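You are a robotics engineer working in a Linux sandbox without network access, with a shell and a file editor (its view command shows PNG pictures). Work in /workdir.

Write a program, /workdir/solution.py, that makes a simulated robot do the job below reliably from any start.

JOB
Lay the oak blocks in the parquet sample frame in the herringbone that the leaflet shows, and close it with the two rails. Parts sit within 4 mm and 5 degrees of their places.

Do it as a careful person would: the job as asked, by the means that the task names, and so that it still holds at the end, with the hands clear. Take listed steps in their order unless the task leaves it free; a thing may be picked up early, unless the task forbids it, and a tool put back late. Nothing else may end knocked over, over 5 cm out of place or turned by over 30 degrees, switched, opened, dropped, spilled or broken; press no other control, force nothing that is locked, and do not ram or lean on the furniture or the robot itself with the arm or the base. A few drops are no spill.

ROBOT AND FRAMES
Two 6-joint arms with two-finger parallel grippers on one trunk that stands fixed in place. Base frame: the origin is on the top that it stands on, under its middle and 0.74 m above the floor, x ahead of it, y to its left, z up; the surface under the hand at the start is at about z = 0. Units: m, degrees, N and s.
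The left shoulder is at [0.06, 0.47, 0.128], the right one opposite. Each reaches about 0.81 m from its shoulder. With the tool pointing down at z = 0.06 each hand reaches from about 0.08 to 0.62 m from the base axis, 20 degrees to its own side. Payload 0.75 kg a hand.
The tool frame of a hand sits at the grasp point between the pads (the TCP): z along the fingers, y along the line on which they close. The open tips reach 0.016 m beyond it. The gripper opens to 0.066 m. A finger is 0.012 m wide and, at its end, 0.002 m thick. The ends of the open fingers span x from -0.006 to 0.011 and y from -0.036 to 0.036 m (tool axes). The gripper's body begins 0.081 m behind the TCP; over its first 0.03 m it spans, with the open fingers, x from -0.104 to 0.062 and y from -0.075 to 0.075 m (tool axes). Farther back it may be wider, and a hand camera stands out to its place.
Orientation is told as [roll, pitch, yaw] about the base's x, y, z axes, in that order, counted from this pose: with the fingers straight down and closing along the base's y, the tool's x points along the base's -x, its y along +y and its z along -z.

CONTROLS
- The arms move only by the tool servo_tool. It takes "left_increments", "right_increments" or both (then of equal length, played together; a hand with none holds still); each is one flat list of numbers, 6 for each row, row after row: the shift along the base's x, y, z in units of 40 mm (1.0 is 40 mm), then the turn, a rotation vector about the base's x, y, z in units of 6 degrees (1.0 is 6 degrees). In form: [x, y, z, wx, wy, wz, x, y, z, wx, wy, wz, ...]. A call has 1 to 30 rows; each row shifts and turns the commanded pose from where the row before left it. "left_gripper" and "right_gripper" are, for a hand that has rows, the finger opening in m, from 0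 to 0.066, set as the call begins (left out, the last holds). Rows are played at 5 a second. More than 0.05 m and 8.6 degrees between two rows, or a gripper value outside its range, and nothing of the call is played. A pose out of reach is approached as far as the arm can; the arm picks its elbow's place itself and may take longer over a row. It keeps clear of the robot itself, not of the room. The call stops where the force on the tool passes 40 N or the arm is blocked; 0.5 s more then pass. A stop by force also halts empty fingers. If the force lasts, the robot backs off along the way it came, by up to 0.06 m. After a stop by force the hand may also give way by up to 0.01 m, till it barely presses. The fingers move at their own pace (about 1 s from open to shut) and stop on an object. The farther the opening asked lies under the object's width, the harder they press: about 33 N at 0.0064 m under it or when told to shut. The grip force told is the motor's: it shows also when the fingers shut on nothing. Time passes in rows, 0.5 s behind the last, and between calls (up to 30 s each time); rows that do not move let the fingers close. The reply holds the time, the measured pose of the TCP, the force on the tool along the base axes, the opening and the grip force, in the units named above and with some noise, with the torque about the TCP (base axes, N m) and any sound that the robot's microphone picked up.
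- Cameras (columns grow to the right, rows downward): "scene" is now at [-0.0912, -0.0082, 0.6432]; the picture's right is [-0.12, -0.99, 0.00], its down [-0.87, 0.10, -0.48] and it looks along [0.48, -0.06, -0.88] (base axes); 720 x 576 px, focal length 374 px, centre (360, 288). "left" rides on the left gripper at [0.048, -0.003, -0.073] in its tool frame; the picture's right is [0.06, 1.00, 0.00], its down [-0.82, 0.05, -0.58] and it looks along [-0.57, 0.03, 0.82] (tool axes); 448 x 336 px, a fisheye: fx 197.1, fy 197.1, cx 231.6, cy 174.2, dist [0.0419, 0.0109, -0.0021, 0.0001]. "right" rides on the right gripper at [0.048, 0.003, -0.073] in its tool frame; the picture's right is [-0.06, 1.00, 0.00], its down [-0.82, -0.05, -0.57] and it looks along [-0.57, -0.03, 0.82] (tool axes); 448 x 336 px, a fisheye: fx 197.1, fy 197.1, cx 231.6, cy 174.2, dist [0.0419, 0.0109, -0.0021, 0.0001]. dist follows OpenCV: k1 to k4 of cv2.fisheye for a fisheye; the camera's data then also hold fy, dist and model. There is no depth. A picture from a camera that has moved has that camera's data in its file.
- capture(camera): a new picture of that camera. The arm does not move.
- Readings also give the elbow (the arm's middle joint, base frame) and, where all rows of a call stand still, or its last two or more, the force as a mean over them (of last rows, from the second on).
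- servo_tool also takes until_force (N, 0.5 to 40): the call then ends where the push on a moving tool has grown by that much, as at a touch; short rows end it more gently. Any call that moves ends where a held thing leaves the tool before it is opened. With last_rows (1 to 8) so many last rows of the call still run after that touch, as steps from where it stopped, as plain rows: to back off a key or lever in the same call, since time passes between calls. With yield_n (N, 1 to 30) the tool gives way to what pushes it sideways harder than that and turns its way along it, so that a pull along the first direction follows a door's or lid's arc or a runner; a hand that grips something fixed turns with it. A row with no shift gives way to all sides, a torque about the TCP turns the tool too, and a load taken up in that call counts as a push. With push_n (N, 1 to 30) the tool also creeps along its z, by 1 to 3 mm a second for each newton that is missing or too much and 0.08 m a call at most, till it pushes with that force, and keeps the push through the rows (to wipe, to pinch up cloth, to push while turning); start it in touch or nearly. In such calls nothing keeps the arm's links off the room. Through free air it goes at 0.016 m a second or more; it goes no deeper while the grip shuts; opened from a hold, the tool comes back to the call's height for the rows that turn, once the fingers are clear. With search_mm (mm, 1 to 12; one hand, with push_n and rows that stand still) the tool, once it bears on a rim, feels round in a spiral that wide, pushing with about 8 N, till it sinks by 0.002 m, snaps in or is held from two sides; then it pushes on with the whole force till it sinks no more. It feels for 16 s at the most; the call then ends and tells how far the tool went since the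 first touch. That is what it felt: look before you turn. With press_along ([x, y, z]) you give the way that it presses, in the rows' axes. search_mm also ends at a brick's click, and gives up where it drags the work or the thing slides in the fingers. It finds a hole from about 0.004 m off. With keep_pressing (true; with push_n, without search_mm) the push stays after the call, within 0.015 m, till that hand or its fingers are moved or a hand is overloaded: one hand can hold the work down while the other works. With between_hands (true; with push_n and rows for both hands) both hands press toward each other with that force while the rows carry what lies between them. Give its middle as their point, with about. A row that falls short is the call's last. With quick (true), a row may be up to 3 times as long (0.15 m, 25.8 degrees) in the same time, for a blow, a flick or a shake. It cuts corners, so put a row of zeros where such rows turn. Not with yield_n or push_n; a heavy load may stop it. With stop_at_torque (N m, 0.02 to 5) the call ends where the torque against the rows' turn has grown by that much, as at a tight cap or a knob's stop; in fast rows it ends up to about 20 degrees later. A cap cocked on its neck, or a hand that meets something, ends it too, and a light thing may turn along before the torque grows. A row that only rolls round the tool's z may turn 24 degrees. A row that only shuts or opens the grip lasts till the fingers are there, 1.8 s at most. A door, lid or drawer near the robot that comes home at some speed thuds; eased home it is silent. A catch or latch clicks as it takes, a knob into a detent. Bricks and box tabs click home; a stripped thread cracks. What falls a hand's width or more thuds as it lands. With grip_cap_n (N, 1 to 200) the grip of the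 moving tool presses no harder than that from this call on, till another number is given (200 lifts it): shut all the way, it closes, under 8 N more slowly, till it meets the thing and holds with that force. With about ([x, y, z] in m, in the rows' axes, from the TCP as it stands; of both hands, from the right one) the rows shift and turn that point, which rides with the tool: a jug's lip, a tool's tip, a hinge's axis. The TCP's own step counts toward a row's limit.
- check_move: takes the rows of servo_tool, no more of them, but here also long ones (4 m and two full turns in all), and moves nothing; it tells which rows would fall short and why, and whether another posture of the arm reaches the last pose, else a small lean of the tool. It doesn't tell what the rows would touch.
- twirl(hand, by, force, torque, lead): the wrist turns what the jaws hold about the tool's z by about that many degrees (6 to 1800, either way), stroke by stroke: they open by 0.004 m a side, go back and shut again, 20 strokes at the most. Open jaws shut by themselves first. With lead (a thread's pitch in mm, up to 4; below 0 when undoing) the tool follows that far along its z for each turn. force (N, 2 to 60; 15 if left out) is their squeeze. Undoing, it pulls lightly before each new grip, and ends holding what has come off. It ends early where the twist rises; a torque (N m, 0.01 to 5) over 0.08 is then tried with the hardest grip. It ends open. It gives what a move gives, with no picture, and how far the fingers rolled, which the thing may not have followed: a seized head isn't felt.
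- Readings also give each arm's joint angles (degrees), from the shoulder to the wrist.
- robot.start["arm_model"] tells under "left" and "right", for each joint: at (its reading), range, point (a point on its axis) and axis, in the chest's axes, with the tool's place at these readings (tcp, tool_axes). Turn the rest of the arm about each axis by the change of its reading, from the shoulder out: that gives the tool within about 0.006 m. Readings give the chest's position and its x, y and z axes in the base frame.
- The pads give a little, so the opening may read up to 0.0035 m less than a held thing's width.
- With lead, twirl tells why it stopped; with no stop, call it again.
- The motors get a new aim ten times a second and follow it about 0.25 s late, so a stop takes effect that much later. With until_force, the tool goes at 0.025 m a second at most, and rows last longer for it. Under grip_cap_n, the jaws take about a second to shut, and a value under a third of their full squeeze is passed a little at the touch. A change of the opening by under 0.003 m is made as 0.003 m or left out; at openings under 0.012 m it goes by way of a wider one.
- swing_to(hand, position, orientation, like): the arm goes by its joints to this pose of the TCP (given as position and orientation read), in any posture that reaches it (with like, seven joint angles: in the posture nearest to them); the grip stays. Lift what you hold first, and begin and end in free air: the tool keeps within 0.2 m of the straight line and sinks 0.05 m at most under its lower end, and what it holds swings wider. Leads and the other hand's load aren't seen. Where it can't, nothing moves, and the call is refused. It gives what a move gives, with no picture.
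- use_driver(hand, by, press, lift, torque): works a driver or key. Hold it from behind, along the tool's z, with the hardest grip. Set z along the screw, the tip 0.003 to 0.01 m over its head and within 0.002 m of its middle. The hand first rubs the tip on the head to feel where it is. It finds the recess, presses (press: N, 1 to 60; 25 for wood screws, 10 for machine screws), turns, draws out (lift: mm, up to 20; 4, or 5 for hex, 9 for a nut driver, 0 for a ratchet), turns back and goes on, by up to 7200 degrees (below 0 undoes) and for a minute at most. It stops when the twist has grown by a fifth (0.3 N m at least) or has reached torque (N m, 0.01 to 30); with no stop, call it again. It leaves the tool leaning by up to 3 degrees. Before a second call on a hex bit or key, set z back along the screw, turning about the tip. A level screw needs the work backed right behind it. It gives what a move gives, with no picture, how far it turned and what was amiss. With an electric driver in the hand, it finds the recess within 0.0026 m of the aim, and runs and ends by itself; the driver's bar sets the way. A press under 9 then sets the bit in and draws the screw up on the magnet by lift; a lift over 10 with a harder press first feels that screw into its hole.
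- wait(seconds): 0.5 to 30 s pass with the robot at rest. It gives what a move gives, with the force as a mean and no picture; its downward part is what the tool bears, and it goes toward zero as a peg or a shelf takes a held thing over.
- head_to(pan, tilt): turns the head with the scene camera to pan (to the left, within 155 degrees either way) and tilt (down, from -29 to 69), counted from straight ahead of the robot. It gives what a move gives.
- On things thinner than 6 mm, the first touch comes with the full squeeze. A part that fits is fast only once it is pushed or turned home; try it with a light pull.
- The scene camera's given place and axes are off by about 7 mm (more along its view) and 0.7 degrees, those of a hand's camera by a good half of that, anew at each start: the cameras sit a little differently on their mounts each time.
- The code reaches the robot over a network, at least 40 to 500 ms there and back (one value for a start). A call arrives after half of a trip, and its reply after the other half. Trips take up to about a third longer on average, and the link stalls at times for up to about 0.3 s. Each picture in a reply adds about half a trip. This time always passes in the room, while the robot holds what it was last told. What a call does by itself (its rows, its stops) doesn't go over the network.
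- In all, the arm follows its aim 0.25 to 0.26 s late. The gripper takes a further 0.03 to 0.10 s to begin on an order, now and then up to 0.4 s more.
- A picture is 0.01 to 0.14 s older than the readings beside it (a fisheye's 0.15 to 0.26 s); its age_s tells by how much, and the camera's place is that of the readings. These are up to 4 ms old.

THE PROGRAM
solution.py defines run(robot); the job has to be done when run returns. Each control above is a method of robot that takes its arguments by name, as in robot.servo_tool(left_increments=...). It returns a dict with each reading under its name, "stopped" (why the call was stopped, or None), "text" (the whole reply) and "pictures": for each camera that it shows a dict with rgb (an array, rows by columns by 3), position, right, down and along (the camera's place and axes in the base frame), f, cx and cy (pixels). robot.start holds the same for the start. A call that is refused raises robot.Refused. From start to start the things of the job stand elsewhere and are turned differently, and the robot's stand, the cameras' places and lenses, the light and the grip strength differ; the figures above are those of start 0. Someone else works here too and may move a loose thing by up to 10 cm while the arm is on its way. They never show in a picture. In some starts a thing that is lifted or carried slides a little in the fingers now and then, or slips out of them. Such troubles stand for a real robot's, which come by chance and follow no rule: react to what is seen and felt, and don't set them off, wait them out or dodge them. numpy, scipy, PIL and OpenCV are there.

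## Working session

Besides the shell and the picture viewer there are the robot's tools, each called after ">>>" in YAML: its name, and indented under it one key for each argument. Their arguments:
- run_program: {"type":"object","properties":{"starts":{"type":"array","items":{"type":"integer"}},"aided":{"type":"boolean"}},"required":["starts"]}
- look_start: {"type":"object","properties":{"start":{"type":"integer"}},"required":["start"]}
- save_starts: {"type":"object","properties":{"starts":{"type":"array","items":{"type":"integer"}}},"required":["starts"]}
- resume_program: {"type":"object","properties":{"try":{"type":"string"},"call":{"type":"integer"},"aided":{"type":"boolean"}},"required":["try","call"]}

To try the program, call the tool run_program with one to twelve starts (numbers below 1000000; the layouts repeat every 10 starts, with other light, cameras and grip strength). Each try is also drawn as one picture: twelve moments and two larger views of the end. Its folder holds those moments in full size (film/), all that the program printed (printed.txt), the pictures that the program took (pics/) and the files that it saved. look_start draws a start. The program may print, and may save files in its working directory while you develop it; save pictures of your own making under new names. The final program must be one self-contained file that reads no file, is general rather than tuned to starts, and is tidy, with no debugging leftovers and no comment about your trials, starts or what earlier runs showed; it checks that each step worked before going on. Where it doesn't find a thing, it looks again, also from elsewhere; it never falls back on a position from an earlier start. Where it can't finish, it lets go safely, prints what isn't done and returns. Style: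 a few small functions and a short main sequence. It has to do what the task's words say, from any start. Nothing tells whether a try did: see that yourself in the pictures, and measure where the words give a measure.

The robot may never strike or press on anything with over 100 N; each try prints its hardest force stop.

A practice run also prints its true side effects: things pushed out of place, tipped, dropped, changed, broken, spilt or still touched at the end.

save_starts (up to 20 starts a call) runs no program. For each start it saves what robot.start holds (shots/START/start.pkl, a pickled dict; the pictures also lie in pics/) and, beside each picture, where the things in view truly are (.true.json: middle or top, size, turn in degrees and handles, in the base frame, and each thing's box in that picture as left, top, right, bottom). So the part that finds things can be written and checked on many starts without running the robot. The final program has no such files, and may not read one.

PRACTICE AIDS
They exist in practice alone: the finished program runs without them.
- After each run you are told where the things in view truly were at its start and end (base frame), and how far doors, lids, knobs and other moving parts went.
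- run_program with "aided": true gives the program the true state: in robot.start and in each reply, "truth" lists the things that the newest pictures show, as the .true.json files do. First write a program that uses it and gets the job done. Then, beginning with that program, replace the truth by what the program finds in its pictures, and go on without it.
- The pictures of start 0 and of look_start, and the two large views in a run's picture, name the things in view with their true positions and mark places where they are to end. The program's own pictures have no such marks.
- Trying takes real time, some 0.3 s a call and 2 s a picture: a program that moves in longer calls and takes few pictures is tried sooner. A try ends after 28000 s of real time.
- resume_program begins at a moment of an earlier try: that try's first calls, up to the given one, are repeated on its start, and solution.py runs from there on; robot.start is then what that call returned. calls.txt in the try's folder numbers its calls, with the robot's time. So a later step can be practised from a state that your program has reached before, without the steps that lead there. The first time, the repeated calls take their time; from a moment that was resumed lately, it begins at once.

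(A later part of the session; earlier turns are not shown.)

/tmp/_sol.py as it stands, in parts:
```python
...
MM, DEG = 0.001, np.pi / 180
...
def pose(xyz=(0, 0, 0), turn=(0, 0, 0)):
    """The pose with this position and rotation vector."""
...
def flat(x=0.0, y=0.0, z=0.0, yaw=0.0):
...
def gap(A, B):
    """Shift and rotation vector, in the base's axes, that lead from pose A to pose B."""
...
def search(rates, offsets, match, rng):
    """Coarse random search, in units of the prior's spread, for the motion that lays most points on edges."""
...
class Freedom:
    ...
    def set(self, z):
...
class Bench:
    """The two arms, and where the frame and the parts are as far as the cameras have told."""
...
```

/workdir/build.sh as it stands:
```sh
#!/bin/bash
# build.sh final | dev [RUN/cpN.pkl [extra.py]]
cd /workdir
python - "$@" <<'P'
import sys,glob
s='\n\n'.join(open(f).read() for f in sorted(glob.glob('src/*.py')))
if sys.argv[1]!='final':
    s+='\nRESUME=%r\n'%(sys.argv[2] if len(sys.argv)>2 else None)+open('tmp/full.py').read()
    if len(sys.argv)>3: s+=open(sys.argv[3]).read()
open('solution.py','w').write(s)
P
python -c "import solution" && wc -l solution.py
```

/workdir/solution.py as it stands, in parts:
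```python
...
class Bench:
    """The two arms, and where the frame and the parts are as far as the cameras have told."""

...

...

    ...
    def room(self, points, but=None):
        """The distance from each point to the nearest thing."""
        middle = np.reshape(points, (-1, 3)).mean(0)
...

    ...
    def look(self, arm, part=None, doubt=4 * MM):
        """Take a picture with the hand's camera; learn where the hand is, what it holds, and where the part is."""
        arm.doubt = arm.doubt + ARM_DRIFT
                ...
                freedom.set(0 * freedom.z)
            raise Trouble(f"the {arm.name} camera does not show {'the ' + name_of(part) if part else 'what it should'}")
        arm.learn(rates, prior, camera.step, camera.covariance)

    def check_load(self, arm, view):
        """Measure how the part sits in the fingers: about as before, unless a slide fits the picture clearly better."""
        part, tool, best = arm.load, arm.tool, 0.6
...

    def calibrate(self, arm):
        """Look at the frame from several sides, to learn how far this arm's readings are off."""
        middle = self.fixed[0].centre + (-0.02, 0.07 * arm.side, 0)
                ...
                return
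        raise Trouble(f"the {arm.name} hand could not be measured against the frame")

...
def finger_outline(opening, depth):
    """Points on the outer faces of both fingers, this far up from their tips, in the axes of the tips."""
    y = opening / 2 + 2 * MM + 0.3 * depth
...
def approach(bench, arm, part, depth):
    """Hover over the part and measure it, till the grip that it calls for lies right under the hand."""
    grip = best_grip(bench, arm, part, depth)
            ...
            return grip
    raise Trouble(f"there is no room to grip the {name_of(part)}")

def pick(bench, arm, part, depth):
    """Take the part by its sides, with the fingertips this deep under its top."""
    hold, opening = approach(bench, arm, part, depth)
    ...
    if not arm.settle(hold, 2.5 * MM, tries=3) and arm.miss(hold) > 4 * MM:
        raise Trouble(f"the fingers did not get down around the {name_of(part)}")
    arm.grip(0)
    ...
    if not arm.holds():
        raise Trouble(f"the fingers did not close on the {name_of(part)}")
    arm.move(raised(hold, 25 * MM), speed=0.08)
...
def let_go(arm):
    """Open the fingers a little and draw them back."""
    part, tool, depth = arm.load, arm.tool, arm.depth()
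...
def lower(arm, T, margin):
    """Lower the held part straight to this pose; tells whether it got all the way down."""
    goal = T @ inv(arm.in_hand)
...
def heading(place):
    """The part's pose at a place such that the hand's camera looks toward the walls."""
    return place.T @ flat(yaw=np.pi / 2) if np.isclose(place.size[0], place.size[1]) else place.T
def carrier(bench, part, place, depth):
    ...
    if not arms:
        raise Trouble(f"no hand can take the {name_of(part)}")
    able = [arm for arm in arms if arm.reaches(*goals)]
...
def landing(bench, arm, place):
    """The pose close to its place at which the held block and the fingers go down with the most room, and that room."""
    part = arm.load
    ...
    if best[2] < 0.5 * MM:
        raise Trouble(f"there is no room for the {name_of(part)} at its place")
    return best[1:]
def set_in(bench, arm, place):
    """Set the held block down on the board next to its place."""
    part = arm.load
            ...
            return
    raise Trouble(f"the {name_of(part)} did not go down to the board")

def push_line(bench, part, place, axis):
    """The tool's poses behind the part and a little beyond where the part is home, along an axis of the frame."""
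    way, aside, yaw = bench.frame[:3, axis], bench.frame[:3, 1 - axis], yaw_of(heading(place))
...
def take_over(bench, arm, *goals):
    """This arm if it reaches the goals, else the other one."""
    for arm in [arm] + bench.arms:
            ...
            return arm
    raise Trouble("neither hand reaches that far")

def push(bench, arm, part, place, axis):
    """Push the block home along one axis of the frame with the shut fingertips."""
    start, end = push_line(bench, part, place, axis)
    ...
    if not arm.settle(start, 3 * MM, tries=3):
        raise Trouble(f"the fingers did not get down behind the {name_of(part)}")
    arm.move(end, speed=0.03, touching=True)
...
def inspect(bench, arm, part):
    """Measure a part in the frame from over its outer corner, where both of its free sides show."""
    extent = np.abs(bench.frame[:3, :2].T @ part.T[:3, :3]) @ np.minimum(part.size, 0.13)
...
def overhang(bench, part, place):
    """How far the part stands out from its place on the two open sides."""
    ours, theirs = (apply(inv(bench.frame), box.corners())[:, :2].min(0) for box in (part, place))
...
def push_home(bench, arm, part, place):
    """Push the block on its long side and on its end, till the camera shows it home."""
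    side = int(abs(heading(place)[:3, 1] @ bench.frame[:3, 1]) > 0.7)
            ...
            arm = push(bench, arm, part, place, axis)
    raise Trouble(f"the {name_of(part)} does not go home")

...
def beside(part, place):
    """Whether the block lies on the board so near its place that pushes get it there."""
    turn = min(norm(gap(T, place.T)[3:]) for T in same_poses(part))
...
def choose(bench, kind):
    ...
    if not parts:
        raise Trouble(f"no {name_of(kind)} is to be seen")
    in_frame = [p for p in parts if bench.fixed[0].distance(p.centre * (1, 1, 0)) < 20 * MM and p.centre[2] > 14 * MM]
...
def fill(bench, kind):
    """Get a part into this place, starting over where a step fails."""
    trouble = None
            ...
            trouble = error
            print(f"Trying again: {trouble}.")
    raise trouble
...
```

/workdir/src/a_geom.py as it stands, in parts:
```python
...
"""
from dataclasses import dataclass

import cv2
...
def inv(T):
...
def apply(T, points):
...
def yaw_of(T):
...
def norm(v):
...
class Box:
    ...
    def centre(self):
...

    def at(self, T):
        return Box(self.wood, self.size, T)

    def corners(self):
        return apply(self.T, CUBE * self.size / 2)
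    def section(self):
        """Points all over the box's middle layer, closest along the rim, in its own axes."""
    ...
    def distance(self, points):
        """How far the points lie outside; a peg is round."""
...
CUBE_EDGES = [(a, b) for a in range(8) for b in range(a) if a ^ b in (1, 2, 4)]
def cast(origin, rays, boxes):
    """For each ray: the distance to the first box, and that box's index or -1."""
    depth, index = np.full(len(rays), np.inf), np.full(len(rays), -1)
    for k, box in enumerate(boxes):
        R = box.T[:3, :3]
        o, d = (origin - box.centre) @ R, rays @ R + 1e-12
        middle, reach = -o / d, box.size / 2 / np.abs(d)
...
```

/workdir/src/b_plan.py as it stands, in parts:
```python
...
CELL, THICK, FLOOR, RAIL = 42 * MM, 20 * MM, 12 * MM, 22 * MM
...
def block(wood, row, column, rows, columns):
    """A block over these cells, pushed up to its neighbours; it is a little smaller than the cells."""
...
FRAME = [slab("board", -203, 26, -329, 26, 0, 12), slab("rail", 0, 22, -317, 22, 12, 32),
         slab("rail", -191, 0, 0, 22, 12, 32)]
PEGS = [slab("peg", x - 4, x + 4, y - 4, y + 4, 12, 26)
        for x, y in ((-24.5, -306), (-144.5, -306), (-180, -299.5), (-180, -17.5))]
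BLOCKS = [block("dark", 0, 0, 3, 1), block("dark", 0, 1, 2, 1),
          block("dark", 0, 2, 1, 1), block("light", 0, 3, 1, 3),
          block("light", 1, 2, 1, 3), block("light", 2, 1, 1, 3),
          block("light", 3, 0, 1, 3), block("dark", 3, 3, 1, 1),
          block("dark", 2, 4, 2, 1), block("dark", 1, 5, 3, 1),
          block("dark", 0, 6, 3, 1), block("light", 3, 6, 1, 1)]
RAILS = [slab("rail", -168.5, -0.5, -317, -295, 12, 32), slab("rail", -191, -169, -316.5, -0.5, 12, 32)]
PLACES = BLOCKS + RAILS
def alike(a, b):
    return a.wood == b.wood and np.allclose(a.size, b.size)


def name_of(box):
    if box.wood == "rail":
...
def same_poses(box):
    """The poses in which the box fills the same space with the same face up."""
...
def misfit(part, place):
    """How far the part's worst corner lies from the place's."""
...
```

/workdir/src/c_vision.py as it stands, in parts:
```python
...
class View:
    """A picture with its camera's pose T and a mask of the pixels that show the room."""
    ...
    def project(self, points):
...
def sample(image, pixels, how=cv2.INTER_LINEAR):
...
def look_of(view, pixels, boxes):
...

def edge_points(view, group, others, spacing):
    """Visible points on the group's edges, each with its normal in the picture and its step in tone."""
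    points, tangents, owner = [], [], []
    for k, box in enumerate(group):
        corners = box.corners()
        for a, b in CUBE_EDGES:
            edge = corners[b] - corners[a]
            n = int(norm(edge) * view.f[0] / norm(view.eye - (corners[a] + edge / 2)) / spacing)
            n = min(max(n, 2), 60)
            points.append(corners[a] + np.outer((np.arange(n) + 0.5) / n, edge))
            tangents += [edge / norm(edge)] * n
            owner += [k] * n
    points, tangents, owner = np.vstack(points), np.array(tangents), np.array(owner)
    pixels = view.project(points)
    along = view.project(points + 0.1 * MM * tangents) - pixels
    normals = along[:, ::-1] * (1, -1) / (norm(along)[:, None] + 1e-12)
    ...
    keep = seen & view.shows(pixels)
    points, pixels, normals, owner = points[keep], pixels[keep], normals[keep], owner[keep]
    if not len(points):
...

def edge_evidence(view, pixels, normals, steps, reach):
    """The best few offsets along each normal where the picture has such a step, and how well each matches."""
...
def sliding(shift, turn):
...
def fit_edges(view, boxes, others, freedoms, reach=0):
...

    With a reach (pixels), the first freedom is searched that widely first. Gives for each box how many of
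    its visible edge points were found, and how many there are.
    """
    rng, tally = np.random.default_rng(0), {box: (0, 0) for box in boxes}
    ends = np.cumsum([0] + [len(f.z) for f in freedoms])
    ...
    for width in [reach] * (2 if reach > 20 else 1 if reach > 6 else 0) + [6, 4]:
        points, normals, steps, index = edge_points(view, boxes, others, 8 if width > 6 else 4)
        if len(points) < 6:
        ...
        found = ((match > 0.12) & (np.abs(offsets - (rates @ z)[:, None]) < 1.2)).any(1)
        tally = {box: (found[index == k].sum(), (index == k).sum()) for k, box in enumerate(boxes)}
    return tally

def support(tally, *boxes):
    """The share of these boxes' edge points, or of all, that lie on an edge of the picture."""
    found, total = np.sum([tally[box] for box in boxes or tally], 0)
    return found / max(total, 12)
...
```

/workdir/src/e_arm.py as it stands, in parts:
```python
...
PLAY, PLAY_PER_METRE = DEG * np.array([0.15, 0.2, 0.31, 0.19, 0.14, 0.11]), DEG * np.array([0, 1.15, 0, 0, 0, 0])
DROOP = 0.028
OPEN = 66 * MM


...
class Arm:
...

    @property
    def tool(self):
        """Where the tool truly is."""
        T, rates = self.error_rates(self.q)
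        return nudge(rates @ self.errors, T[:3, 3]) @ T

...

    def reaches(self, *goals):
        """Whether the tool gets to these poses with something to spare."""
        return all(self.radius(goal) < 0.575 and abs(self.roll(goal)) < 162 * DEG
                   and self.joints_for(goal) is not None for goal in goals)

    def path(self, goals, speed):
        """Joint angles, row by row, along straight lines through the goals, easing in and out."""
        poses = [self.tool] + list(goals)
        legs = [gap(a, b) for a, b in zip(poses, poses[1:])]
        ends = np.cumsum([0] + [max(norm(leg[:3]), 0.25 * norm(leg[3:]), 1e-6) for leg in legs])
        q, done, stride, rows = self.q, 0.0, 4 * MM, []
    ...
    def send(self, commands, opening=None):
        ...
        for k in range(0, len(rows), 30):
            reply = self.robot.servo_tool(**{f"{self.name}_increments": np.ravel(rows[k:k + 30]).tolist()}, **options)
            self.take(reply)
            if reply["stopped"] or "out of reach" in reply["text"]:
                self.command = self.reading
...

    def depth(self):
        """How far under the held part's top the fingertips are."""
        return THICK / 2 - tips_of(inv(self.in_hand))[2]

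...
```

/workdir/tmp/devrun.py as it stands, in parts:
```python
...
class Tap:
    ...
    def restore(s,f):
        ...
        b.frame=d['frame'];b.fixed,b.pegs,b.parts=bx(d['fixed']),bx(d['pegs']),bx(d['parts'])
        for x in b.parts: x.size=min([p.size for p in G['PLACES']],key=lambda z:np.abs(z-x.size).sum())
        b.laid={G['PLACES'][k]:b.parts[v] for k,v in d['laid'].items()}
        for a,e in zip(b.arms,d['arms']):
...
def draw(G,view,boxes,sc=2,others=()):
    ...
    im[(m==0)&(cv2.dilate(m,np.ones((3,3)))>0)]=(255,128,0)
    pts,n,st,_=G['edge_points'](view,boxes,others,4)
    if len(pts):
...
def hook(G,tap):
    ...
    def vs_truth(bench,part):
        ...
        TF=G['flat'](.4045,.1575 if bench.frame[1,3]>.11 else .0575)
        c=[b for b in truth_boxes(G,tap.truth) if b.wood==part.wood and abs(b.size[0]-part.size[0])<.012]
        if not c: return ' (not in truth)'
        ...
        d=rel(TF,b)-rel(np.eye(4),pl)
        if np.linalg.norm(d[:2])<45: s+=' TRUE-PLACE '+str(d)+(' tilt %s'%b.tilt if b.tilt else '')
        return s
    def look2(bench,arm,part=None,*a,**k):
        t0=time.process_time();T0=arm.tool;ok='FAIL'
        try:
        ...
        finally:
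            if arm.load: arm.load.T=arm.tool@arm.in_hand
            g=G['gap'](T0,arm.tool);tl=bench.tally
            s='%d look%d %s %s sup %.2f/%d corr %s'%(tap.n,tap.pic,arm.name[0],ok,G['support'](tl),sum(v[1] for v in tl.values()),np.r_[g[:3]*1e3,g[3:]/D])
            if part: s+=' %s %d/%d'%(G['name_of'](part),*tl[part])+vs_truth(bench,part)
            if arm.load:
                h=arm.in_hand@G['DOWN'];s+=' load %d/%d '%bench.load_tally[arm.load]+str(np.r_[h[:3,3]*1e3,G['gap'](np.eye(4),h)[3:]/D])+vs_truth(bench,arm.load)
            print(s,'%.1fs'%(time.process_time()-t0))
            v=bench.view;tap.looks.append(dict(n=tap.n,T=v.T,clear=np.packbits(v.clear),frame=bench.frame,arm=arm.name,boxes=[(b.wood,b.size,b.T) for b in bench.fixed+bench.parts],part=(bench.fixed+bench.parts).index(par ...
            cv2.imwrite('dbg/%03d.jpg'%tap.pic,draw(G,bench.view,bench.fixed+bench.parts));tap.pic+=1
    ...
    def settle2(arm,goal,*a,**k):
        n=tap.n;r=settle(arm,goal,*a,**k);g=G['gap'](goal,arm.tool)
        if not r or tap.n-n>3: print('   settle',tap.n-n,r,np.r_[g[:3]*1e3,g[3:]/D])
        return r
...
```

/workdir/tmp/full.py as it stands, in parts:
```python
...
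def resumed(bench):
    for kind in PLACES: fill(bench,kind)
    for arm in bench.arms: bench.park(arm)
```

>>> run_program:
  starts: [10]
  aided: true

```text
start 10: the program ran to its end; ended at 12 s after 50 calls; force stops 0; side effects: none; picture: runs/017_start10/film.png
truly, at the start (base frame, m): long light oak block middle [0.223, 0.201, 0.01], turned 2.0 degrees; long light oak block middle [0.167, -0.347, 0.01], turned -17.0 degrees; long light oak block middle [0.274, 0.268, 0.01], turned -1.0 degrees; square light oak block middle [0.422, 0.28, 0.01], turned 20.0 degrees; square dark oak block middle [0.469, -0.521, 0.01], turned 5.0 degrees; long light oak block middle [0.259, -0.445, 0.01], turned -13.0 degrees; long dark oak block middle [0.181, 0.346, 0.01], turned 19.0 degrees; short dark oak block middle [0.375, 0.205, 0.01], turned -5.0 degrees; short dark oak block middle [0.41, -0.45, 0.01], turned -12.0 degrees; long dark oak block middle [0.255, -0.538, 0.01], turned -16.0 degrees; square dark oak block middle [0.302, 0.39, 0.01], turned -14.0 degrees; long dark oak block middle [0.426, -0.375, 0.01], turned 1.0 degrees; short frame rail middle [0.293, 0.145, 0.01], turned -2.0 degrees; long frame rail middle [0.417, -0.322, 0.01], turned -1.0 degrees; parquet leaflet middle [0.587, 0.013, 0.133], turned -97.0 degrees
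truly, at the end (base frame, m): long light oak block middle [0.223, 0.201, 0.01], turned 2.0 degrees; long light oak block middle [0.167, -0.347, 0.01], turned -17.0 degrees; long light oak block middle [0.274, 0.268, 0.01], turned -1.0 degrees; square light oak block middle [0.422, 0.28, 0.01], turned 20.0 degrees; square dark oak block middle [0.469, -0.521, 0.01], turned 5.0 degrees; long light oak block middle [0.259, -0.445, 0.01], turned -13.0 degrees; long dark oak block middle [0.181, 0.346, 0.01], turned 19.0 degrees; short dark oak block middle [0.375, 0.205, 0.01], turned -5.0 degrees; short dark oak block middle [0.41, -0.45, 0.01], turned -12.0 degrees; long dark oak block middle [0.255, -0.538, 0.01], turned -16.0 degrees; square dark oak block middle [0.302, 0.39, 0.01], turned -14.0 degrees; long dark oak block middle [0.426, -0.375, 0.01], turned 1.0 degrees; short frame rail middle [0.293, 0.145, 0.01], turned -2.0 degrees; long frame rail middle [0.417, -0.322, 0.01], turned -1.0 degrees
left hand would fall short: row 1, 2, 3, 4, 5, 6, 7, 8, 9, 10, 11, 12, 13, 14, 15, 16, 17, 18, 19, 20, 21, 22, 23 (row 1: the arm would meet the robot's body; short by 0.113 m and 35.0 degrees; another posture of the arm reaches the last pose) every row is in reach ['stopped', 'text', 'every row is in reach', 'truth', 'pictures']
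```

```bash
cd /workdir && python - <<'P'
import pickle,re
print(' '*22+''.join('%-3s'%(r if r%45==0 else '') for r in range(-165,166,15)))
for sw,r,z,t in pickle.load(open('runs/017_start10/cm.pkl','rb')):
    m=re.search(r'short: row ([\d, ]+)',t);bad=set(map(int,m.group(1).replace(',',' ').split())) if m else set()
    print('%4d %.2f %.3f       '%(sw,r,z),''.join('X  ' if k in bad else '.  ' for k in range(1,24)),(re.search(r'\(row \d+: ([^)]*)',t).group(1)[:60] if bad else ''))
P
```

```text
                            -135      -90      -45      0        45       90       135      
 -75 0.13 0.006        X  X  X  X  X  X  X  X  X  X  X  X  X  X  X  X  X  X  X  X  X  X  X   the arm would meet the robot's body; short by 0.121 m and 40
 -75 0.13 0.050        X  X  X  X  X  X  X  X  X  X  X  X  X  X  X  X  X  X  X  X  X  X  X   the arm would meet the robot's body; short by 0.057 m and 21
 -75 0.15 0.006        X  X  X  X  X  X  X  X  X  X  X  X  X  X  X  X  X  X  X  X  X  X  X   the arm would meet the robot's body; short by 0.11 m and 35.
 -75 0.15 0.050        X  X  X  X  X  X  X  X  X  X  X  X  X  X  X  X  X  X  X  X  X  X  X   joint 6 at its end (1 is at the shoulder
 -75 0.17 0.006        X  X  X  X  X  X  X  X  X  X  X  X  X  X  X  X  X  X  X  X  X  X  X   the arm would meet the robot's body; short by 0.113 m and 35
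 -75 0.17 0.050        X  X  X  X  X  X  X  X  X  X  X  X  X  .  .  .  .  .  .  .  .  .  .   joint 6 at its end (1 is at the shoulder
 -75 0.19 0.006        X  X  X  X  X  X  X  X  X  X  X  X  X  .  .  .  .  .  .  .  .  .  .   joint 6 at its end (1 is at the shoulder
 -75 0.19 0.050        X  X  X  X  X  X  X  X  X  X  X  X  X  .  .  .  .  .  .  .  .  .  .   joint 6 at its end (1 is at the shoulder
 -75 0.21 0.006        X  X  X  X  X  X  X  X  X  X  X  X  X  .  .  .  .  .  .  .  .  .  .   joint 6 at its end (1 is at the shoulder
 -75 0.21 0.050        X  X  X  X  X  X  X  X  X  X  X  X  X  .  .  .  .  .  .  .  .  .  .   joint 6 at its end (1 is at the shoulder
 -75 0.23 0.006        X  X  X  X  X  X  X  X  X  X  X  X  X  .  .  .  .  .  .  .  .  .  .   joint 6 at its end (1 is at the shoulder
 -75 0.23 0.050        X  X  X  X  X  X  X  X  X  X  X  X  X  .  .  .  .  .  .  .  .  .  .   joint 6 at its end (1 is at the shoulder
 -45 0.13 0.006        X  X  X  X  X  X  X  X  X  X  X  X  X  X  X  X  X  X  X  X  X  X  X   the arm would meet the robot's body; short by 0.095 m and 45
 -45 0.13 0.050        X  X  X  X  X  X  X  X  X  X  X  X  X  X  X  X  X  X  X  X  X  X  X   the arm would meet the robot's body; short by 0.041 m and 22
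 -45 0.15 0.006        X  X  X  X  X  X  X  X  X  X  X  X  X  X  X  X  X  X  X  X  X  X  X   the arm would meet the robot's body; short by 0.096 m and 45
 -45 0.15 0.050        X  X  X  X  X  X  X  X  X  X  X  X  X  X  X  X  X  X  X  X  X  X  .   joint 6 at its end (1 is at the shoulder
 -45 0.17 0.006        X  X  X  X  X  X  X  X  X  X  X  X  X  X  X  X  X  X  X  X  X  X  .   joint 6 at its end (1 is at the shoulder
 -45 0.17 0.050        X  X  X  X  X  X  X  X  X  X  X  X  X  .  .  .  .  .  .  .  .  .  .   joint 6 at its end (1 is at the shoulder
 -45 0.19 0.006        X  X  X  X  X  X  X  X  X  X  X  X  X  .  .  .  .  .  .  .  .  .  .   joint 6 at its end (1 is at the shoulder
 -45 0.19 0.050        X  X  X  X  X  X  X  X  X  X  X  X  X  .  .  .  .  .  .  .  .  .  .   joint 6 at its end (1 is at the shoulder
 -45 0.21 0.006        X  X  X  X  X  X  X  X  X  X  X  X  X  .  .  .  .  .  .  .  .  .  .   joint 6 at its end (1 is at the shoulder
 -45 0.21 0.050        X  X  X  X  X  X  X  X  X  X  X  X  X  .  .  .  .  .  .  .  .  .  .   joint 6 at its end (1 is at the shoulder
 -45 0.23 0.006        X  X  X  X  X  X  X  X  X  X  X  X  X  .  .  .  .  .  .  .  .  .  .   joint 6 at its end (1 is at the shoulder
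 -45 0.23 0.050        X  X  X  X  X  X  X  X  X  X  X  X  X  .  .  .  .  .  .  .  .  .  .   joint 6 at its end (1 is at the shoulder
 -15 0.13 0.006        X  X  X  X  X  X  X  X  X  X  X  X  X  X  X  X  X  X  X  X  X  X  X   the arm would meet the robot's body; short by 0.07 m and 44.
 -15 0.13 0.050        X  X  X  X  X  X  X  X  X  X  X  X  X  X  X  X  X  X  X  X  X  X  X   joint 6 at its end (1 is at the shoulder
 -15 0.15 0.006        X  X  X  X  X  X  X  X  X  X  X  X  X  X  X  X  X  X  X  X  X  X  X   joint 6 at its end (1 is at the shoulder
 -15 0.15 0.050        X  X  X  X  X  X  X  X  X  X  X  X  X  X  X  X  X  X  X  X  X  X  X   joint 6 at its end (1 is at the shoulder
 -15 0.17 0.006        X  X  X  X  X  X  X  X  X  X  X  X  X  X  X  X  X  X  X  X  X  X  .   joint 6 at its end (1 is at the shoulder
 -15 0.17 0.050        X  X  X  X  X  X  X  X  X  X  X  X  X  .  .  .  .  .  .  .  .  .  .   joint 6 at its end (1 is at the shoulder
 -15 0.19 0.006        X  X  X  X  X  X  X  X  X  X  X  X  X  .  .  .  .  .  .  .  .  .  .   joint 6 at its end (1 is at the shoulder
 -15 0.19 0.050        X  X  X  X  X  X  X  X  X  X  X  X  X  .  .  .  .  .  .  .  .  .  .   joint 6 at its end (1 is at the shoulder
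 -15 0.21 0.006        X  X  X  X  X  X  X  X  X  X  X  X  X  .  .  .  .  .  .  .  .  .  .   joint 6 at its end (1 is at the shoulder
 -15 0.21 0.050        X  X  X  X  X  X  X  X  X  X  X  X  X  .  .  .  .  .  .  .  .  .  .   joint 6 at its end (1 is at the shoulder
 -15 0.23 0.006        X  X  X  X  X  X  X  X  X  X  X  X  X  .  .  .  .  .  .  .  .  .  .   joint 6 at its end (1 is at the shoulder
 -15 0.23 0.050        X  X  X  X  X  X  X  X  X  X  X  X  X  .  .  .  .  .  .  .  .  .  .   joint 6 at its end (1 is at the shoulder
  20 0.13 0.006        X  X  X  X  X  X  X  X  X  X  X  X  X  X  X  X  X  X  X  X  X  X  X   the arm would meet the robot's body; short by 0.07 m and 38.
  20 0.13 0.050        X  X  X  X  X  X  X  X  X  X  X  X  X  X  X  X  X  X  X  X  X  X  X   the arm would meet the robot's body; short by 0.024 m and 16
  20 0.15 0.006        X  X  X  X  X  X  X  X  X  X  X  X  X  X  X  X  X  X  X  X  X  X  X   the arm would meet the robot's body; short by 0.031 m and 18
  20 0.15 0.050        .  .  X  X  X  X  X  X  X  X  X  X  X  X  X  X  X  X  X  X  X  X  X   the arm would meet the robot's body; short by 0.001 m and 16
  20 0.17 0.006        .  .  X  X  X  X  X  X  X  X  X  X  X  X  X  X  X  X  X  X  X  X  X   the arm would meet the robot's body; short by 0.001 m and 13
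  20 0.17 0.050        .  .  .  .  .  .  .  .  .  .  .  .  .  .  .  .  .  .  .  .  .  .  .   
  20 0.19 0.006        .  .  .  .  .  .  .  .  .  .  .  .  .  .  .  .  .  .  .  .  .  .  .   
  20 0.19 0.050        .  .  .  .  .  .  .  .  .  .  .  .  .  .  .  .  .  .  .  .  .  .  .   
  20 0.21 0.006        .  .  .  .  .  .  .  .  .  .  .  .  .  .  .  .  .  .  .  .  .  .  .   
  20 0.21 0.050        .  .  .  .  .  .  .  .  .  .  .  .  .  .  .  .  .  .  .  .  .  .  .   
  20 0.23 0.006        .  .  .  .  .  .  .  .  .  .  .  .  .  .  .  .  .  .  .  .  .  .  .   
  20 0.23 0.050        .  .  .  .  .  .  .  .  .  .  .  .  .  .  .  .  .  .  .  .  .  .  .   
```

```bash
cd /workdir && cat > tmp/x3.py <<'E'

def _run(robot):
    import pickle,re
    bench=Bench(robot);out=[];R=robot._r
    for arm in bench.arms: arm.move(arm.park)
    arm=bench.arms[0]
    for sw in (-60,-20):
        for roll in range(-160,161,40):
          line=''
          for lean in (0,10,-10):
            u=np.r_[np.cos(sw*DEG),np.sin(sw*DEG)];rs=np.arange(.23,.119,-.005)
            poses=[upright(*arm.shoulder[:2]+.27*u,.05,sw*DEG),upright(*arm.shoulder[:2]+.27*u,.05,(sw+roll)*DEG)]+[flat(*arm.shoulder[:2]+r*u,.006,(sw+roll)*DEG)@pose(turn=(0,lean*DEG,0))@GRIP for r in rs]
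            T=arm.command;rows=[]
            for P in poses: rows.append(gap(T,P)/np.repeat([40*MM,6*DEG],3));T=P
            t=R.check_move(**{arm.name+'_increments':np.ravel(rows).tolist()})['text'];m=re.search(r'\(row (\d+): (.{14})',t)
            line+='  %s'%('ok' if not m else '%.3f %s'%(rs[int(m.group(1))-3],m.group(2)))
          print(sw,roll,line)
E
./build.sh dev "" tmp/x3.py
```

```text
1285 solution.py
```

>>> run_program:
  starts: [10]

```text
start 10: the program ran to its end; ended at 13 s after 56 calls; force stops 0; side effects: none; picture: runs/018_start10/film.png
truly, at the start (base frame, m): long light oak block middle [0.223, 0.201, 0.01], turned 2.0 degrees; long light oak block middle [0.167, -0.347, 0.01], turned -17.0 degrees; long light oak block middle [0.274, 0.268, 0.01], turned -1.0 degrees; square light oak block middle [0.422, 0.28, 0.01], turned 20.0 degrees; square dark oak block middle [0.469, -0.521, 0.01], turned 5.0 degrees; long light oak block middle [0.259, -0.445, 0.01], turned -13.0 degrees; long dark oak block middle [0.181, 0.346, 0.01], turned 19.0 degrees; short dark oak block middle [0.375, 0.205, 0.01], turned -5.0 degrees; short dark oak block middle [0.41, -0.45, 0.01], turned -12.0 degrees; long dark oak block middle [0.255, -0.538, 0.01], turned -16.0 degrees; square dark oak block middle [0.302, 0.39, 0.01], turned -14.0 degrees; long dark oak block middle [0.426, -0.375, 0.01], turned 1.0 degrees; short frame rail middle [0.293, 0.145, 0.01], turned -2.0 degrees; long frame rail middle [0.417, -0.322, 0.01], turned -1.0 degrees; parquet leaflet middle [0.587, 0.013, 0.133], turned -97.0 degrees
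truly, at the end (base frame, m): long light oak block middle [0.223, 0.201, 0.01], turned 2.0 degrees; long light oak block middle [0.167, -0.347, 0.01], turned -17.0 degrees; long light oak block middle [0.274, 0.268, 0.01], turned -1.0 degrees; square light oak block middle [0.422, 0.28, 0.01], turned 20.0 degrees; square dark oak block middle [0.469, -0.521, 0.01], turned 5.0 degrees; long light oak block middle [0.259, -0.445, 0.01], turned -13.0 degrees; long dark oak block middle [0.181, 0.346, 0.01], turned 19.0 degrees; short dark oak block middle [0.375, 0.205, 0.01], turned -5.0 degrees; short dark oak block middle [0.41, -0.45, 0.01], turned -12.0 degrees; long dark oak block middle [0.255, -0.538, 0.01], turned -16.0 degrees; square dark oak block middle [0.302, 0.39, 0.01], turned -14.0 degrees; long dark oak block middle [0.426, -0.375, 0.01], turned 1.0 degrees; short frame rail middle [0.293, 0.145, 0.01], turned -2.0 degrees; long frame rail middle [0.417, -0.322, 0.01], turned -1.0 degrees
-60 -160   0.150 the arm would   0.180 the arm would   0.140 the arm would 
-60 -120   0.170 the arm would   0.175 the arm would   0.165 the arm would 
-60 -80   0.170 the arm would   0.165 the arm would   0.175 the arm would 
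-60 -40   0.150 the arm would   0.140 the arm would   0.160 the arm would 
-60 0   0.130 the arm would   0.120 the arm would   0.150 the arm would 
-60 40   0.165 the arm would   0.155 the arm would   0.175 the arm would 
-60 80   0.170 the arm would   0.165 the arm would   0.170 the arm would 
-60 120   0.170 the arm would   0.180 the arm would   0.160 the arm would 
-60 160   0.140 the arm would   0.175 the arm would   0.125 the arm would 
-20 -160   0.145 the arm would   0.180 the arm would   0.130 the arm would 
-20 -120   0.175 the arm would   0.185 the arm would   0.165 the arm would 
-20 -80   0.170 the arm would   0.170 the arm would   0.170 the arm would 
-20 -40   0.165 the arm would   0.155 the arm would   0.175 the arm would 
-20 0   0.130 the arm would   0.120 the arm would   0.145 the arm would 
-20 40   0.155 the arm would   0.145 the arm would   0.170 the arm would 
-20 80   0.175 the arm would   0.175 the arm would   0.175 the arm would 
-20 120   0.180 the arm would   0.180 the arm would   0.170 the arm would 
-20 160   0.150 the arm would   0.175 the arm would   0.140 the arm would
```

```bash
cd /workdir
python - <<'P'
import pickle,json,glob,numpy as np
log=pickle.load(open('runs/010_start1/log.pkl','rb'))
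print(log[-1][2]['text'][:900]);print(len(log[-1][1]['left_increments'])/6)
for s in range(10):
    T=pickle.load(open(f'shots/{s}/start.pkl','rb'));
    f=glob.glob(f'shots/{s}/**/*scene.true.json',recursive=True)[0];t=json.load(open(f));t=t if isinstance(t,list) else t.get('things',t)
    o=[]
    for p in t:
        c=np.array(p['centre']);r=np.hypot(c[0]-.06,abs(c[1])-.47)
        if 'leaf' not in p['name'] and (r<.2 or r>.5 or c[0]>.47): o.append('%s (%.3f,%.3f,%d) r%.3f'%(p['name'][:10],c[0],c[1],p['yaw'],r))
    print(s,len(t),o)
P
```

```text
time: 1076.5
left_position: [0.2058, 0.1435, 0.0946]
left_orientation: [-1.0, 1.5, -28.1]
left_wrist_force: [2.7, -4.8, 1.1]
left_wrist_torque: [0.26, 0.12, -0.02]
left_grip_width: 0.0
left_grasp_force: 17.7
left_joint angles: [65.0, 5.5, 0.0, 109.5, 1.9, 65.7, 36.1]
left_elbow: [0.097, 0.3901, 0.421]
right_position: [0.2527, -0.5594, 0.276]
right_orientation: [-0.3, -0.1, -1.4]
right_wrist_force: [-1.6, -0.7, -0.9]
right_wrist_torque: [0.0, -0.12, 0.03]
right_grip_width: 0.0661
right_grasp_force: 0.1
right_joint angles: [-24.6, -27.0, 0.0, 106.8, -0.2, 100.1, -23.3]
right_elbow: [-0.016, -0.4348, 0.4219]
left joints allow a turn about the tool's z of: [210.0, -140.0]
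chest position: [0.0001, 0.0001, 0.1281]
chest axes: [[1.0, 0.0, 0.0], [0.0, 1.0, 0.0], [0.0, 0.0, 1.0]]
head pan, tilt: [0.0, 50.0]
stopped in row 10 (left hand): the held thing left the tool; the commanded pose is now the
22.0
0 15 ['long light (0.167,-0.347,-17) r0.163', 'long dark  (0.181,0.346,19) r0.173']
1 14 ['long dark  (0.259,0.465,-21) r0.199']
2 14 ['long light (0.211,0.386,1) r0.173', 'long dark  (0.245,0.477,-22) r0.185', 'long dark  (0.244,-0.456,-23) r0.185', 'square dar (0.511,0.393,11) r0.458']
3 15 ['square lig (0.469,0.131,-7) r0.531', 'square dar (0.502,-0.540,25) r0.448', 'long light (0.254,-0.453,-2) r0.195', 'long dark  (0.219,0.371,-7) r0.187', 'short dark (0.501,-0.452,0) r0.441', 'long dark  (0.221,-0.566,-19) r0.187']
4 14 ['long light (0.220,0.386,2) r0.181', 'long light (0.199,-0.362,-3) r0.176', 'long dark  (0.239,-0.438,-5) r0.182', 'square dar (0.512,0.432,3) r0.454']
5 15 ['square lig (0.517,0.354,-8) r0.471', 'square dar (0.514,-0.427,4) r0.456', 'long dark  (0.247,0.444,8) r0.189', 'square dar (0.492,0.463,6) r0.432', 'long dark  (0.480,-0.281,-9) r0.461']
6 14 ['short dark (0.479,-0.374,-26) r0.430']
7 15 ['long dark  (0.256,0.463,15) r0.196', 'square dar (0.498,0.449,-23) r0.439', 'long dark  (0.497,-0.284,-6) r0.475']
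8 15 ['square dar (0.509,-0.340,12) r0.467', 'long light (0.128,-0.300,-4) r0.183', 'long dark  (0.242,-0.457,-26) r0.182']
9 15 ['long light (0.195,0.357,14) r0.176', 'long dark  (0.250,-0.446,-2) r0.192']
```

```bash
cd /workdir && cp -r src /tmp/src_bak1 && python - <<'P'
import re
def sub(f,a,b,count=1):
    s=open('src/'+f).read();assert a in s,(f,a);open('src/'+f,'w').write(s.replace(a,b,count))
def between(f,a,b,new):
    s=open('src/'+f).read();i=s.index(a);j=s.index(b,i) if b else len(s);open('src/'+f,'w').write(s[:i]+new+s[j:])

# geometry
sub('a_geom.py','from dataclasses import dataclass\n','from contextlib import suppress\nfrom dataclasses import dataclass\nfrom itertools import product\n')
sub('a_geom.py','''    def at(self, T):''','''    @property
    def level(self):
        return self.T[2, 2] > 0.9999

    def at(self, T):''')
sub('a_geom.py','''    def corners(self):''','''    def rolled(self):
        """The same box in the same place, counting the next long face as its top."""
        return Box(self.wood, self.size[[0, 2, 1]], self.T @ pose(turn=(np.pi / 2, 0, 0)))

    def corners(self):''')
sub('b_plan.py','np.allclose(a.size, b.size)','np.allclose(sorted(a.size), sorted(b.size))')
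sub('b_plan.py','''def name_of(box):''','''def on_edge(box):
    return box.size[2] > box.size[1]


def name_of(box):''')

# tallies by edge direction
between('c_vision.py','def edge_points','    pixels = view.project(points)\n    along','''def edge_points(view, group, others, spacing):
    """Visible points on the group's edges: normal in the picture, step in tone, box, and whether on one of its ends."""
    points, tangents, owner, on_end = [], [], [], []
    for k, box in enumerate(group):
        corners = box.corners()
        for a, b in CUBE_EDGES:
            edge = corners[b] - corners[a]
            n = int(norm(edge) * view.f[0] / norm(view.eye - (corners[a] + edge / 2)) / spacing)
            n = min(max(n, 2), 60)
            points.append(corners[a] + np.outer((np.arange(n) + 0.5) / n, edge))
            tangents += [edge / norm(edge)] * n
            owner += [k] * n
            on_end += [a ^ b != 4] * n
    points, tangents, owner, on_end = np.vstack(points), np.array(tangents), np.array(owner), np.array(on_end)
''')
between('c_vision.py','    points, pixels, normals, owner = points[keep]','def edge_evidence','''    points, pixels, normals, owner, on_end = (column[keep] for column in (points, pixels, normals, owner, on_end))
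    if not len(points):
        return points, normals, points, owner, on_end
    (front, ahead), (back, behind) = (look_of(view, pixels + s * 1.2 * normals, boxes) for s in (1, -1))
    keep = ((front == owner) | (back == owner)) & (norm(ahead - behind) > 22)
    return [column[keep] for column in (points, normals, ahead - behind, owner, on_end)]


''')
sub('c_vision.py','''Gives for each box how many of
    its visible edge points were found, and how many there are.''','''Gives for each box, for its
    sides and for its ends, how many of the visible edge points were found and how many there are.''')
sub('c_vision.py','{box: (0, 0) for box in boxes}','{box: np.zeros((2, 2), int) for box in boxes}')
sub('c_vision.py','points, normals, steps, index = edge_points','points, normals, steps, index, on_end = edge_points')
sub('c_vision.py','''        tally = {box: (found[index == k].sum(), (index == k).sum()) for k, box in enumerate(boxes)}
''','''        for k, box in enumerate(boxes):
            tally[box][:] = [(found[on].sum(), on.sum()) for on in ((index == k) & ~on_end, (index == k) & on_end)]
''')
between('c_vision.py','    found, total = np.sum([tally[box]','TIP = ','''    found, total = np.sum([tally[box] for box in boxes or tally], (0, 1))
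    return found / max(total, 12)


def confirmed(tally, box):
    """Whether the picture shows the box there, with its sides as well as its ends."""
    return support(tally, box) > 0.6 and all(found > 0.35 * total or total < 5 for found, total in tally[box])


''')

# fallen parts
s=open('src/d_survey.py').read()+'''

def overview(view):
    """The room from above, in logarithms so that a change of the light only shifts them."""
    return np.log(sample(cv2.GaussianBlur(view.rgb, (0, 0), 0.9), from_above(view, 0.03)) + 15)


def changed_spots(view, maps, earlier, kind):
    """Rough poses for a part of this kind, where there is wood that an earlier overview did not show."""
    change = overview(view) - earlier
    change = np.abs(change - np.median(change[60:260, 200:-200], (0, 1))).max(2)
    wood = sample(maps["light"] + maps["dark"] + maps["rail"], from_above(view, 0.03))
    new = cv2.morphologyEx(np.float32(ramp(change, 0.05, 0.12) * wood), cv2.MORPH_OPEN, np.ones((2, 2)))
    new = cv2.morphologyEx(new, cv2.MORPH_CLOSE, cv2.getStructuringElement(cv2.MORPH_ELLIPSE, (15, 15)))
    return [flat(x, y, 0.02, yaw) for x, y, yaw in best_rectangles(new, 1 - new, kind.size, 3)]


def resting_poses(part, others, count=120):
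    """The different ways in which the part may have come to rest on the others, about where it is thought to be."""
    rng, cells = np.random.default_rng(0), np.arange(-0.22, 0.22, GRID)
    ground = np.stack(np.meshgrid(cells, cells, [0]), -1).reshape(-1, 3) + part.centre * (1, 1, 0)
    sky = part.centre * (1, 1, 0) + (0, 0, 30)
    heights = np.float32(np.maximum(30 * (1 - cast(sky, ground - sky, others)[0]), 0)).reshape(len(cells), -1)
    steep = np.arcsin(min(0.045 / part.size[0], 0.7))
    tilts = np.array(list(product(np.linspace(-40, 40, 17) * DEG, np.linspace(-steep, steep, 19))))
    turns, ways = Rotation.from_euler("xy", tilts).as_matrix(), {}
    for size in (part.size, part.rolled().size):
        grid = product(np.linspace(-0.5, 0.5, max(int(size[0] / 0.012), 5)), (-0.5, -0.25, 0, 0.25, 0.5), [-0.5])
        bottom = np.array(list(grid)) * size @ turns.transpose(0, 2, 1)
        for k in range(count):
            x, y, yaw = rng.standard_normal(3) * (9 * MM, 9 * MM, 0.15 * min(0.1 / size[0], 1)) * np.sqrt(k / count)
            T = flat(x, y, 0, yaw_of(part.T) + yaw + (np.pi / 2 * (k % 2) if size[0] < 1.5 * CELL else 0))
            under = sample(heights, (apply(T, bottom)[..., :2] - cells[0]) / GRID, cv2.INTER_NEAREST)
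            middle = (under - bottom[..., 2]).max(1)
            best = (middle + 2 * MM * norm(tilts)).argmin()
            T[:3, :3], T[:3, 3] = T[:3, :3] @ turns[best], np.r_[part.centre[:2] + (x, y), middle[best]]
            key = np.rint(np.r_[middle[best] / 0.007, T[:2, 2] / 0.17, size[2] / MM, k % 2 * (size[0] < 1.5 * CELL)])
            ways.setdefault(tuple(key), Box(part.wood, size, T))
    return list(ways.values())


def leeway(part, shift):
    """How a part's pose may be off: within its plane, and also in height and tilt unless it lies level."""
    if part.level:
        return sliding(shift, shift / 0.08)
    return spread_of((shift, shift, 3 * MM), (6 * DEG, 3 * MM / part.size[0] * 2, shift / 0.08), part.T)


def find_fallen(view, part, others):
    """The resting pose near the part's that fits the picture best, or None."""
    best = (0, None)
    others = [box for box in others if box.distance(part.centre) < part.size[0] / 2 + 0.08]
    for box in resting_poses(part, others):
        tally = fit_edges(view, [box], others, [Freedom([box], leeway(box, 7 * MM))], 24)
        found, total = tally[box].sum(0)
        score = (found - 2 * (total - found)) * (1.1 if box.level else 1)
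        if score > best[0] and confirmed(tally, box):
            best = (score, box)
    return best[1]
'''
open('src/d_survey.py','w').write(s)

# arm
between('e_arm.py','    def reaches(','    def path(','''    def reaches(self, *goals):
        """Whether the tool gets to these poses with something to spare, and with the hand clear of the arm's foot."""
        for goal in goals:
            roll = abs(self.roll(goal)) / DEG
            q = self.joints_for(goal) if self.radius(goal) < 0.575 and roll < 162 else None
            if q is None or self.radius(drawn_back(self.chain.forward(q)[0], 0.09)) < np.interp(roll, *FOOT):
                return False
        return True

''')
sub('e_arm.py','DROOP = 0.028\n','DROOP = 0.028\nFOOT = (0, 40, 80, 120, 160), (0.148, 0.174, 0.184, 0.188, 0.165)\n')
between('e_arm.py','            if reply["stopped"] or','    def depth(','''            halted = reply["stopped"] or "out of reach" in reply["text"]
            if halted:
                self.command = self.reading
            if self.load and (not self.holds() or "left the tool" in reply["text"]):
                part, self.load = self.load, None
                part.T = self.tool @ self.in_hand
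                raise Trouble(f"the {name_of(part)} slipped out of the {self.name} hand")
            if halted:
                return False
        return True

    def holds(self):
        return abs(self.opening + 1.5 * MM - self.load.size[1]) < 4 * MM

''')
sub('e_arm.py','return THICK / 2 - tips_of(inv(self.in_hand))[2]','return self.load.size[2] / 2 - tips_of(inv(self.in_hand))[2]')
P
cat > src/f_bench.py <<'E'
# ---------------------------------------------------------------- what is where

HEADROOM = 16 * MM
HEAD_POSES = [(0, 58), (-14, 62), (14, 62), (0, 50)]
CAMERA_SLACK = np.diag(np.repeat([0.4 * MM, 0.1 * DEG], 3) ** 2)
ARM_DRIFT = np.diag(np.r_[np.zeros(6), [0.3 * MM] * 3, np.zeros(3), [0.05 * DEG] * 6, np.zeros(12)] ** 2)


class Bench:
    """The two arms, and where the frame and the parts are as far as the cameras have told."""

    def __init__(self, robot):
        self.robot, self.arms = robot, [Arm(robot, "left"), Arm(robot, "right")]
        self.frame, self.fixed, self.pegs, self.parts, self.laid = None, [], [], [], {}
        self.head, self.earlier = None, None

    def in_frame(self, box):
        return box.at(self.frame @ box.T)

    def loose(self):
        return [part for part in self.parts if part not in self.laid.values()]

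    def missing(self):
        kinds = list(PLACES)
        for part in self.parts:
            kinds.remove(next(kind for kind in kinds if alike(kind, part)))
        return kinds

    def others(self, part):
        return [box for box in self.fixed + self.parts if box is not part]

    def room(self, points, but=None):
        """The distance from each point to the nearest thing."""
        middle = np.reshape(points, (-1, 3)).mean(0)
        near = [box for box in self.others(but) + self.pegs if box.distance(middle) < 0.2]
        return np.min([box.distance(points) for box in near] + [np.full(np.shape(points)[:-1], 0.1)], 0)

    def ceiling(self, but=None):
        """A height that clears everything on the table."""
        return max([FLOOR + THICK] + [box.corners()[:, 2].max() for box in self.others(but)]) + HEADROOM

    def travel(self, arm, goal, opening=None):
        """Take the hand to the goal over everything, clear of the leaflet and its own foot, with the other hand away."""
        for other in self.arms:
            if other is not arm and (other.side * other.tool[1, 3] < 0.42 or arm.side * goal[1, 3] < -0.1):
                self.park(other)
        here, there = (np.r_[tips_of(T), arm.roll(T) + arm.swing(T)] for T in (arm.tool, goal))
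        height, farthest = self.ceiling(arm.load), 0.36
        if arm.load:
            height -= min(arm.load.at(T @ arm.in_hand).corners()[:, 2].min() - tips_of(T)[2] for T in (arm.tool, GRIP))
            farthest = min(farthest, 0.43 - arm.load.size[0] / 2)
        stops = []
        if norm(here[:2] - there[:2]) < 0.03 and abs(here[3] - there[3]) < 0.3:
            height = max(here[2], there[2])
        else:
            for x, y, z, yaw in np.linspace(here, there, 5):
                out = np.r_[min(x, farthest), y] - arm.shoulder[:2]
                stops.append(upright(*arm.shoulder[:2] + out * max(0.205 / norm(out), 1), max(z, height), yaw))
        start, end = (raised(T, max(height - tips_of(T)[2], 0)) for T in (arm.tool, goal))
        arm.move(start, *stops, end, opening=opening)
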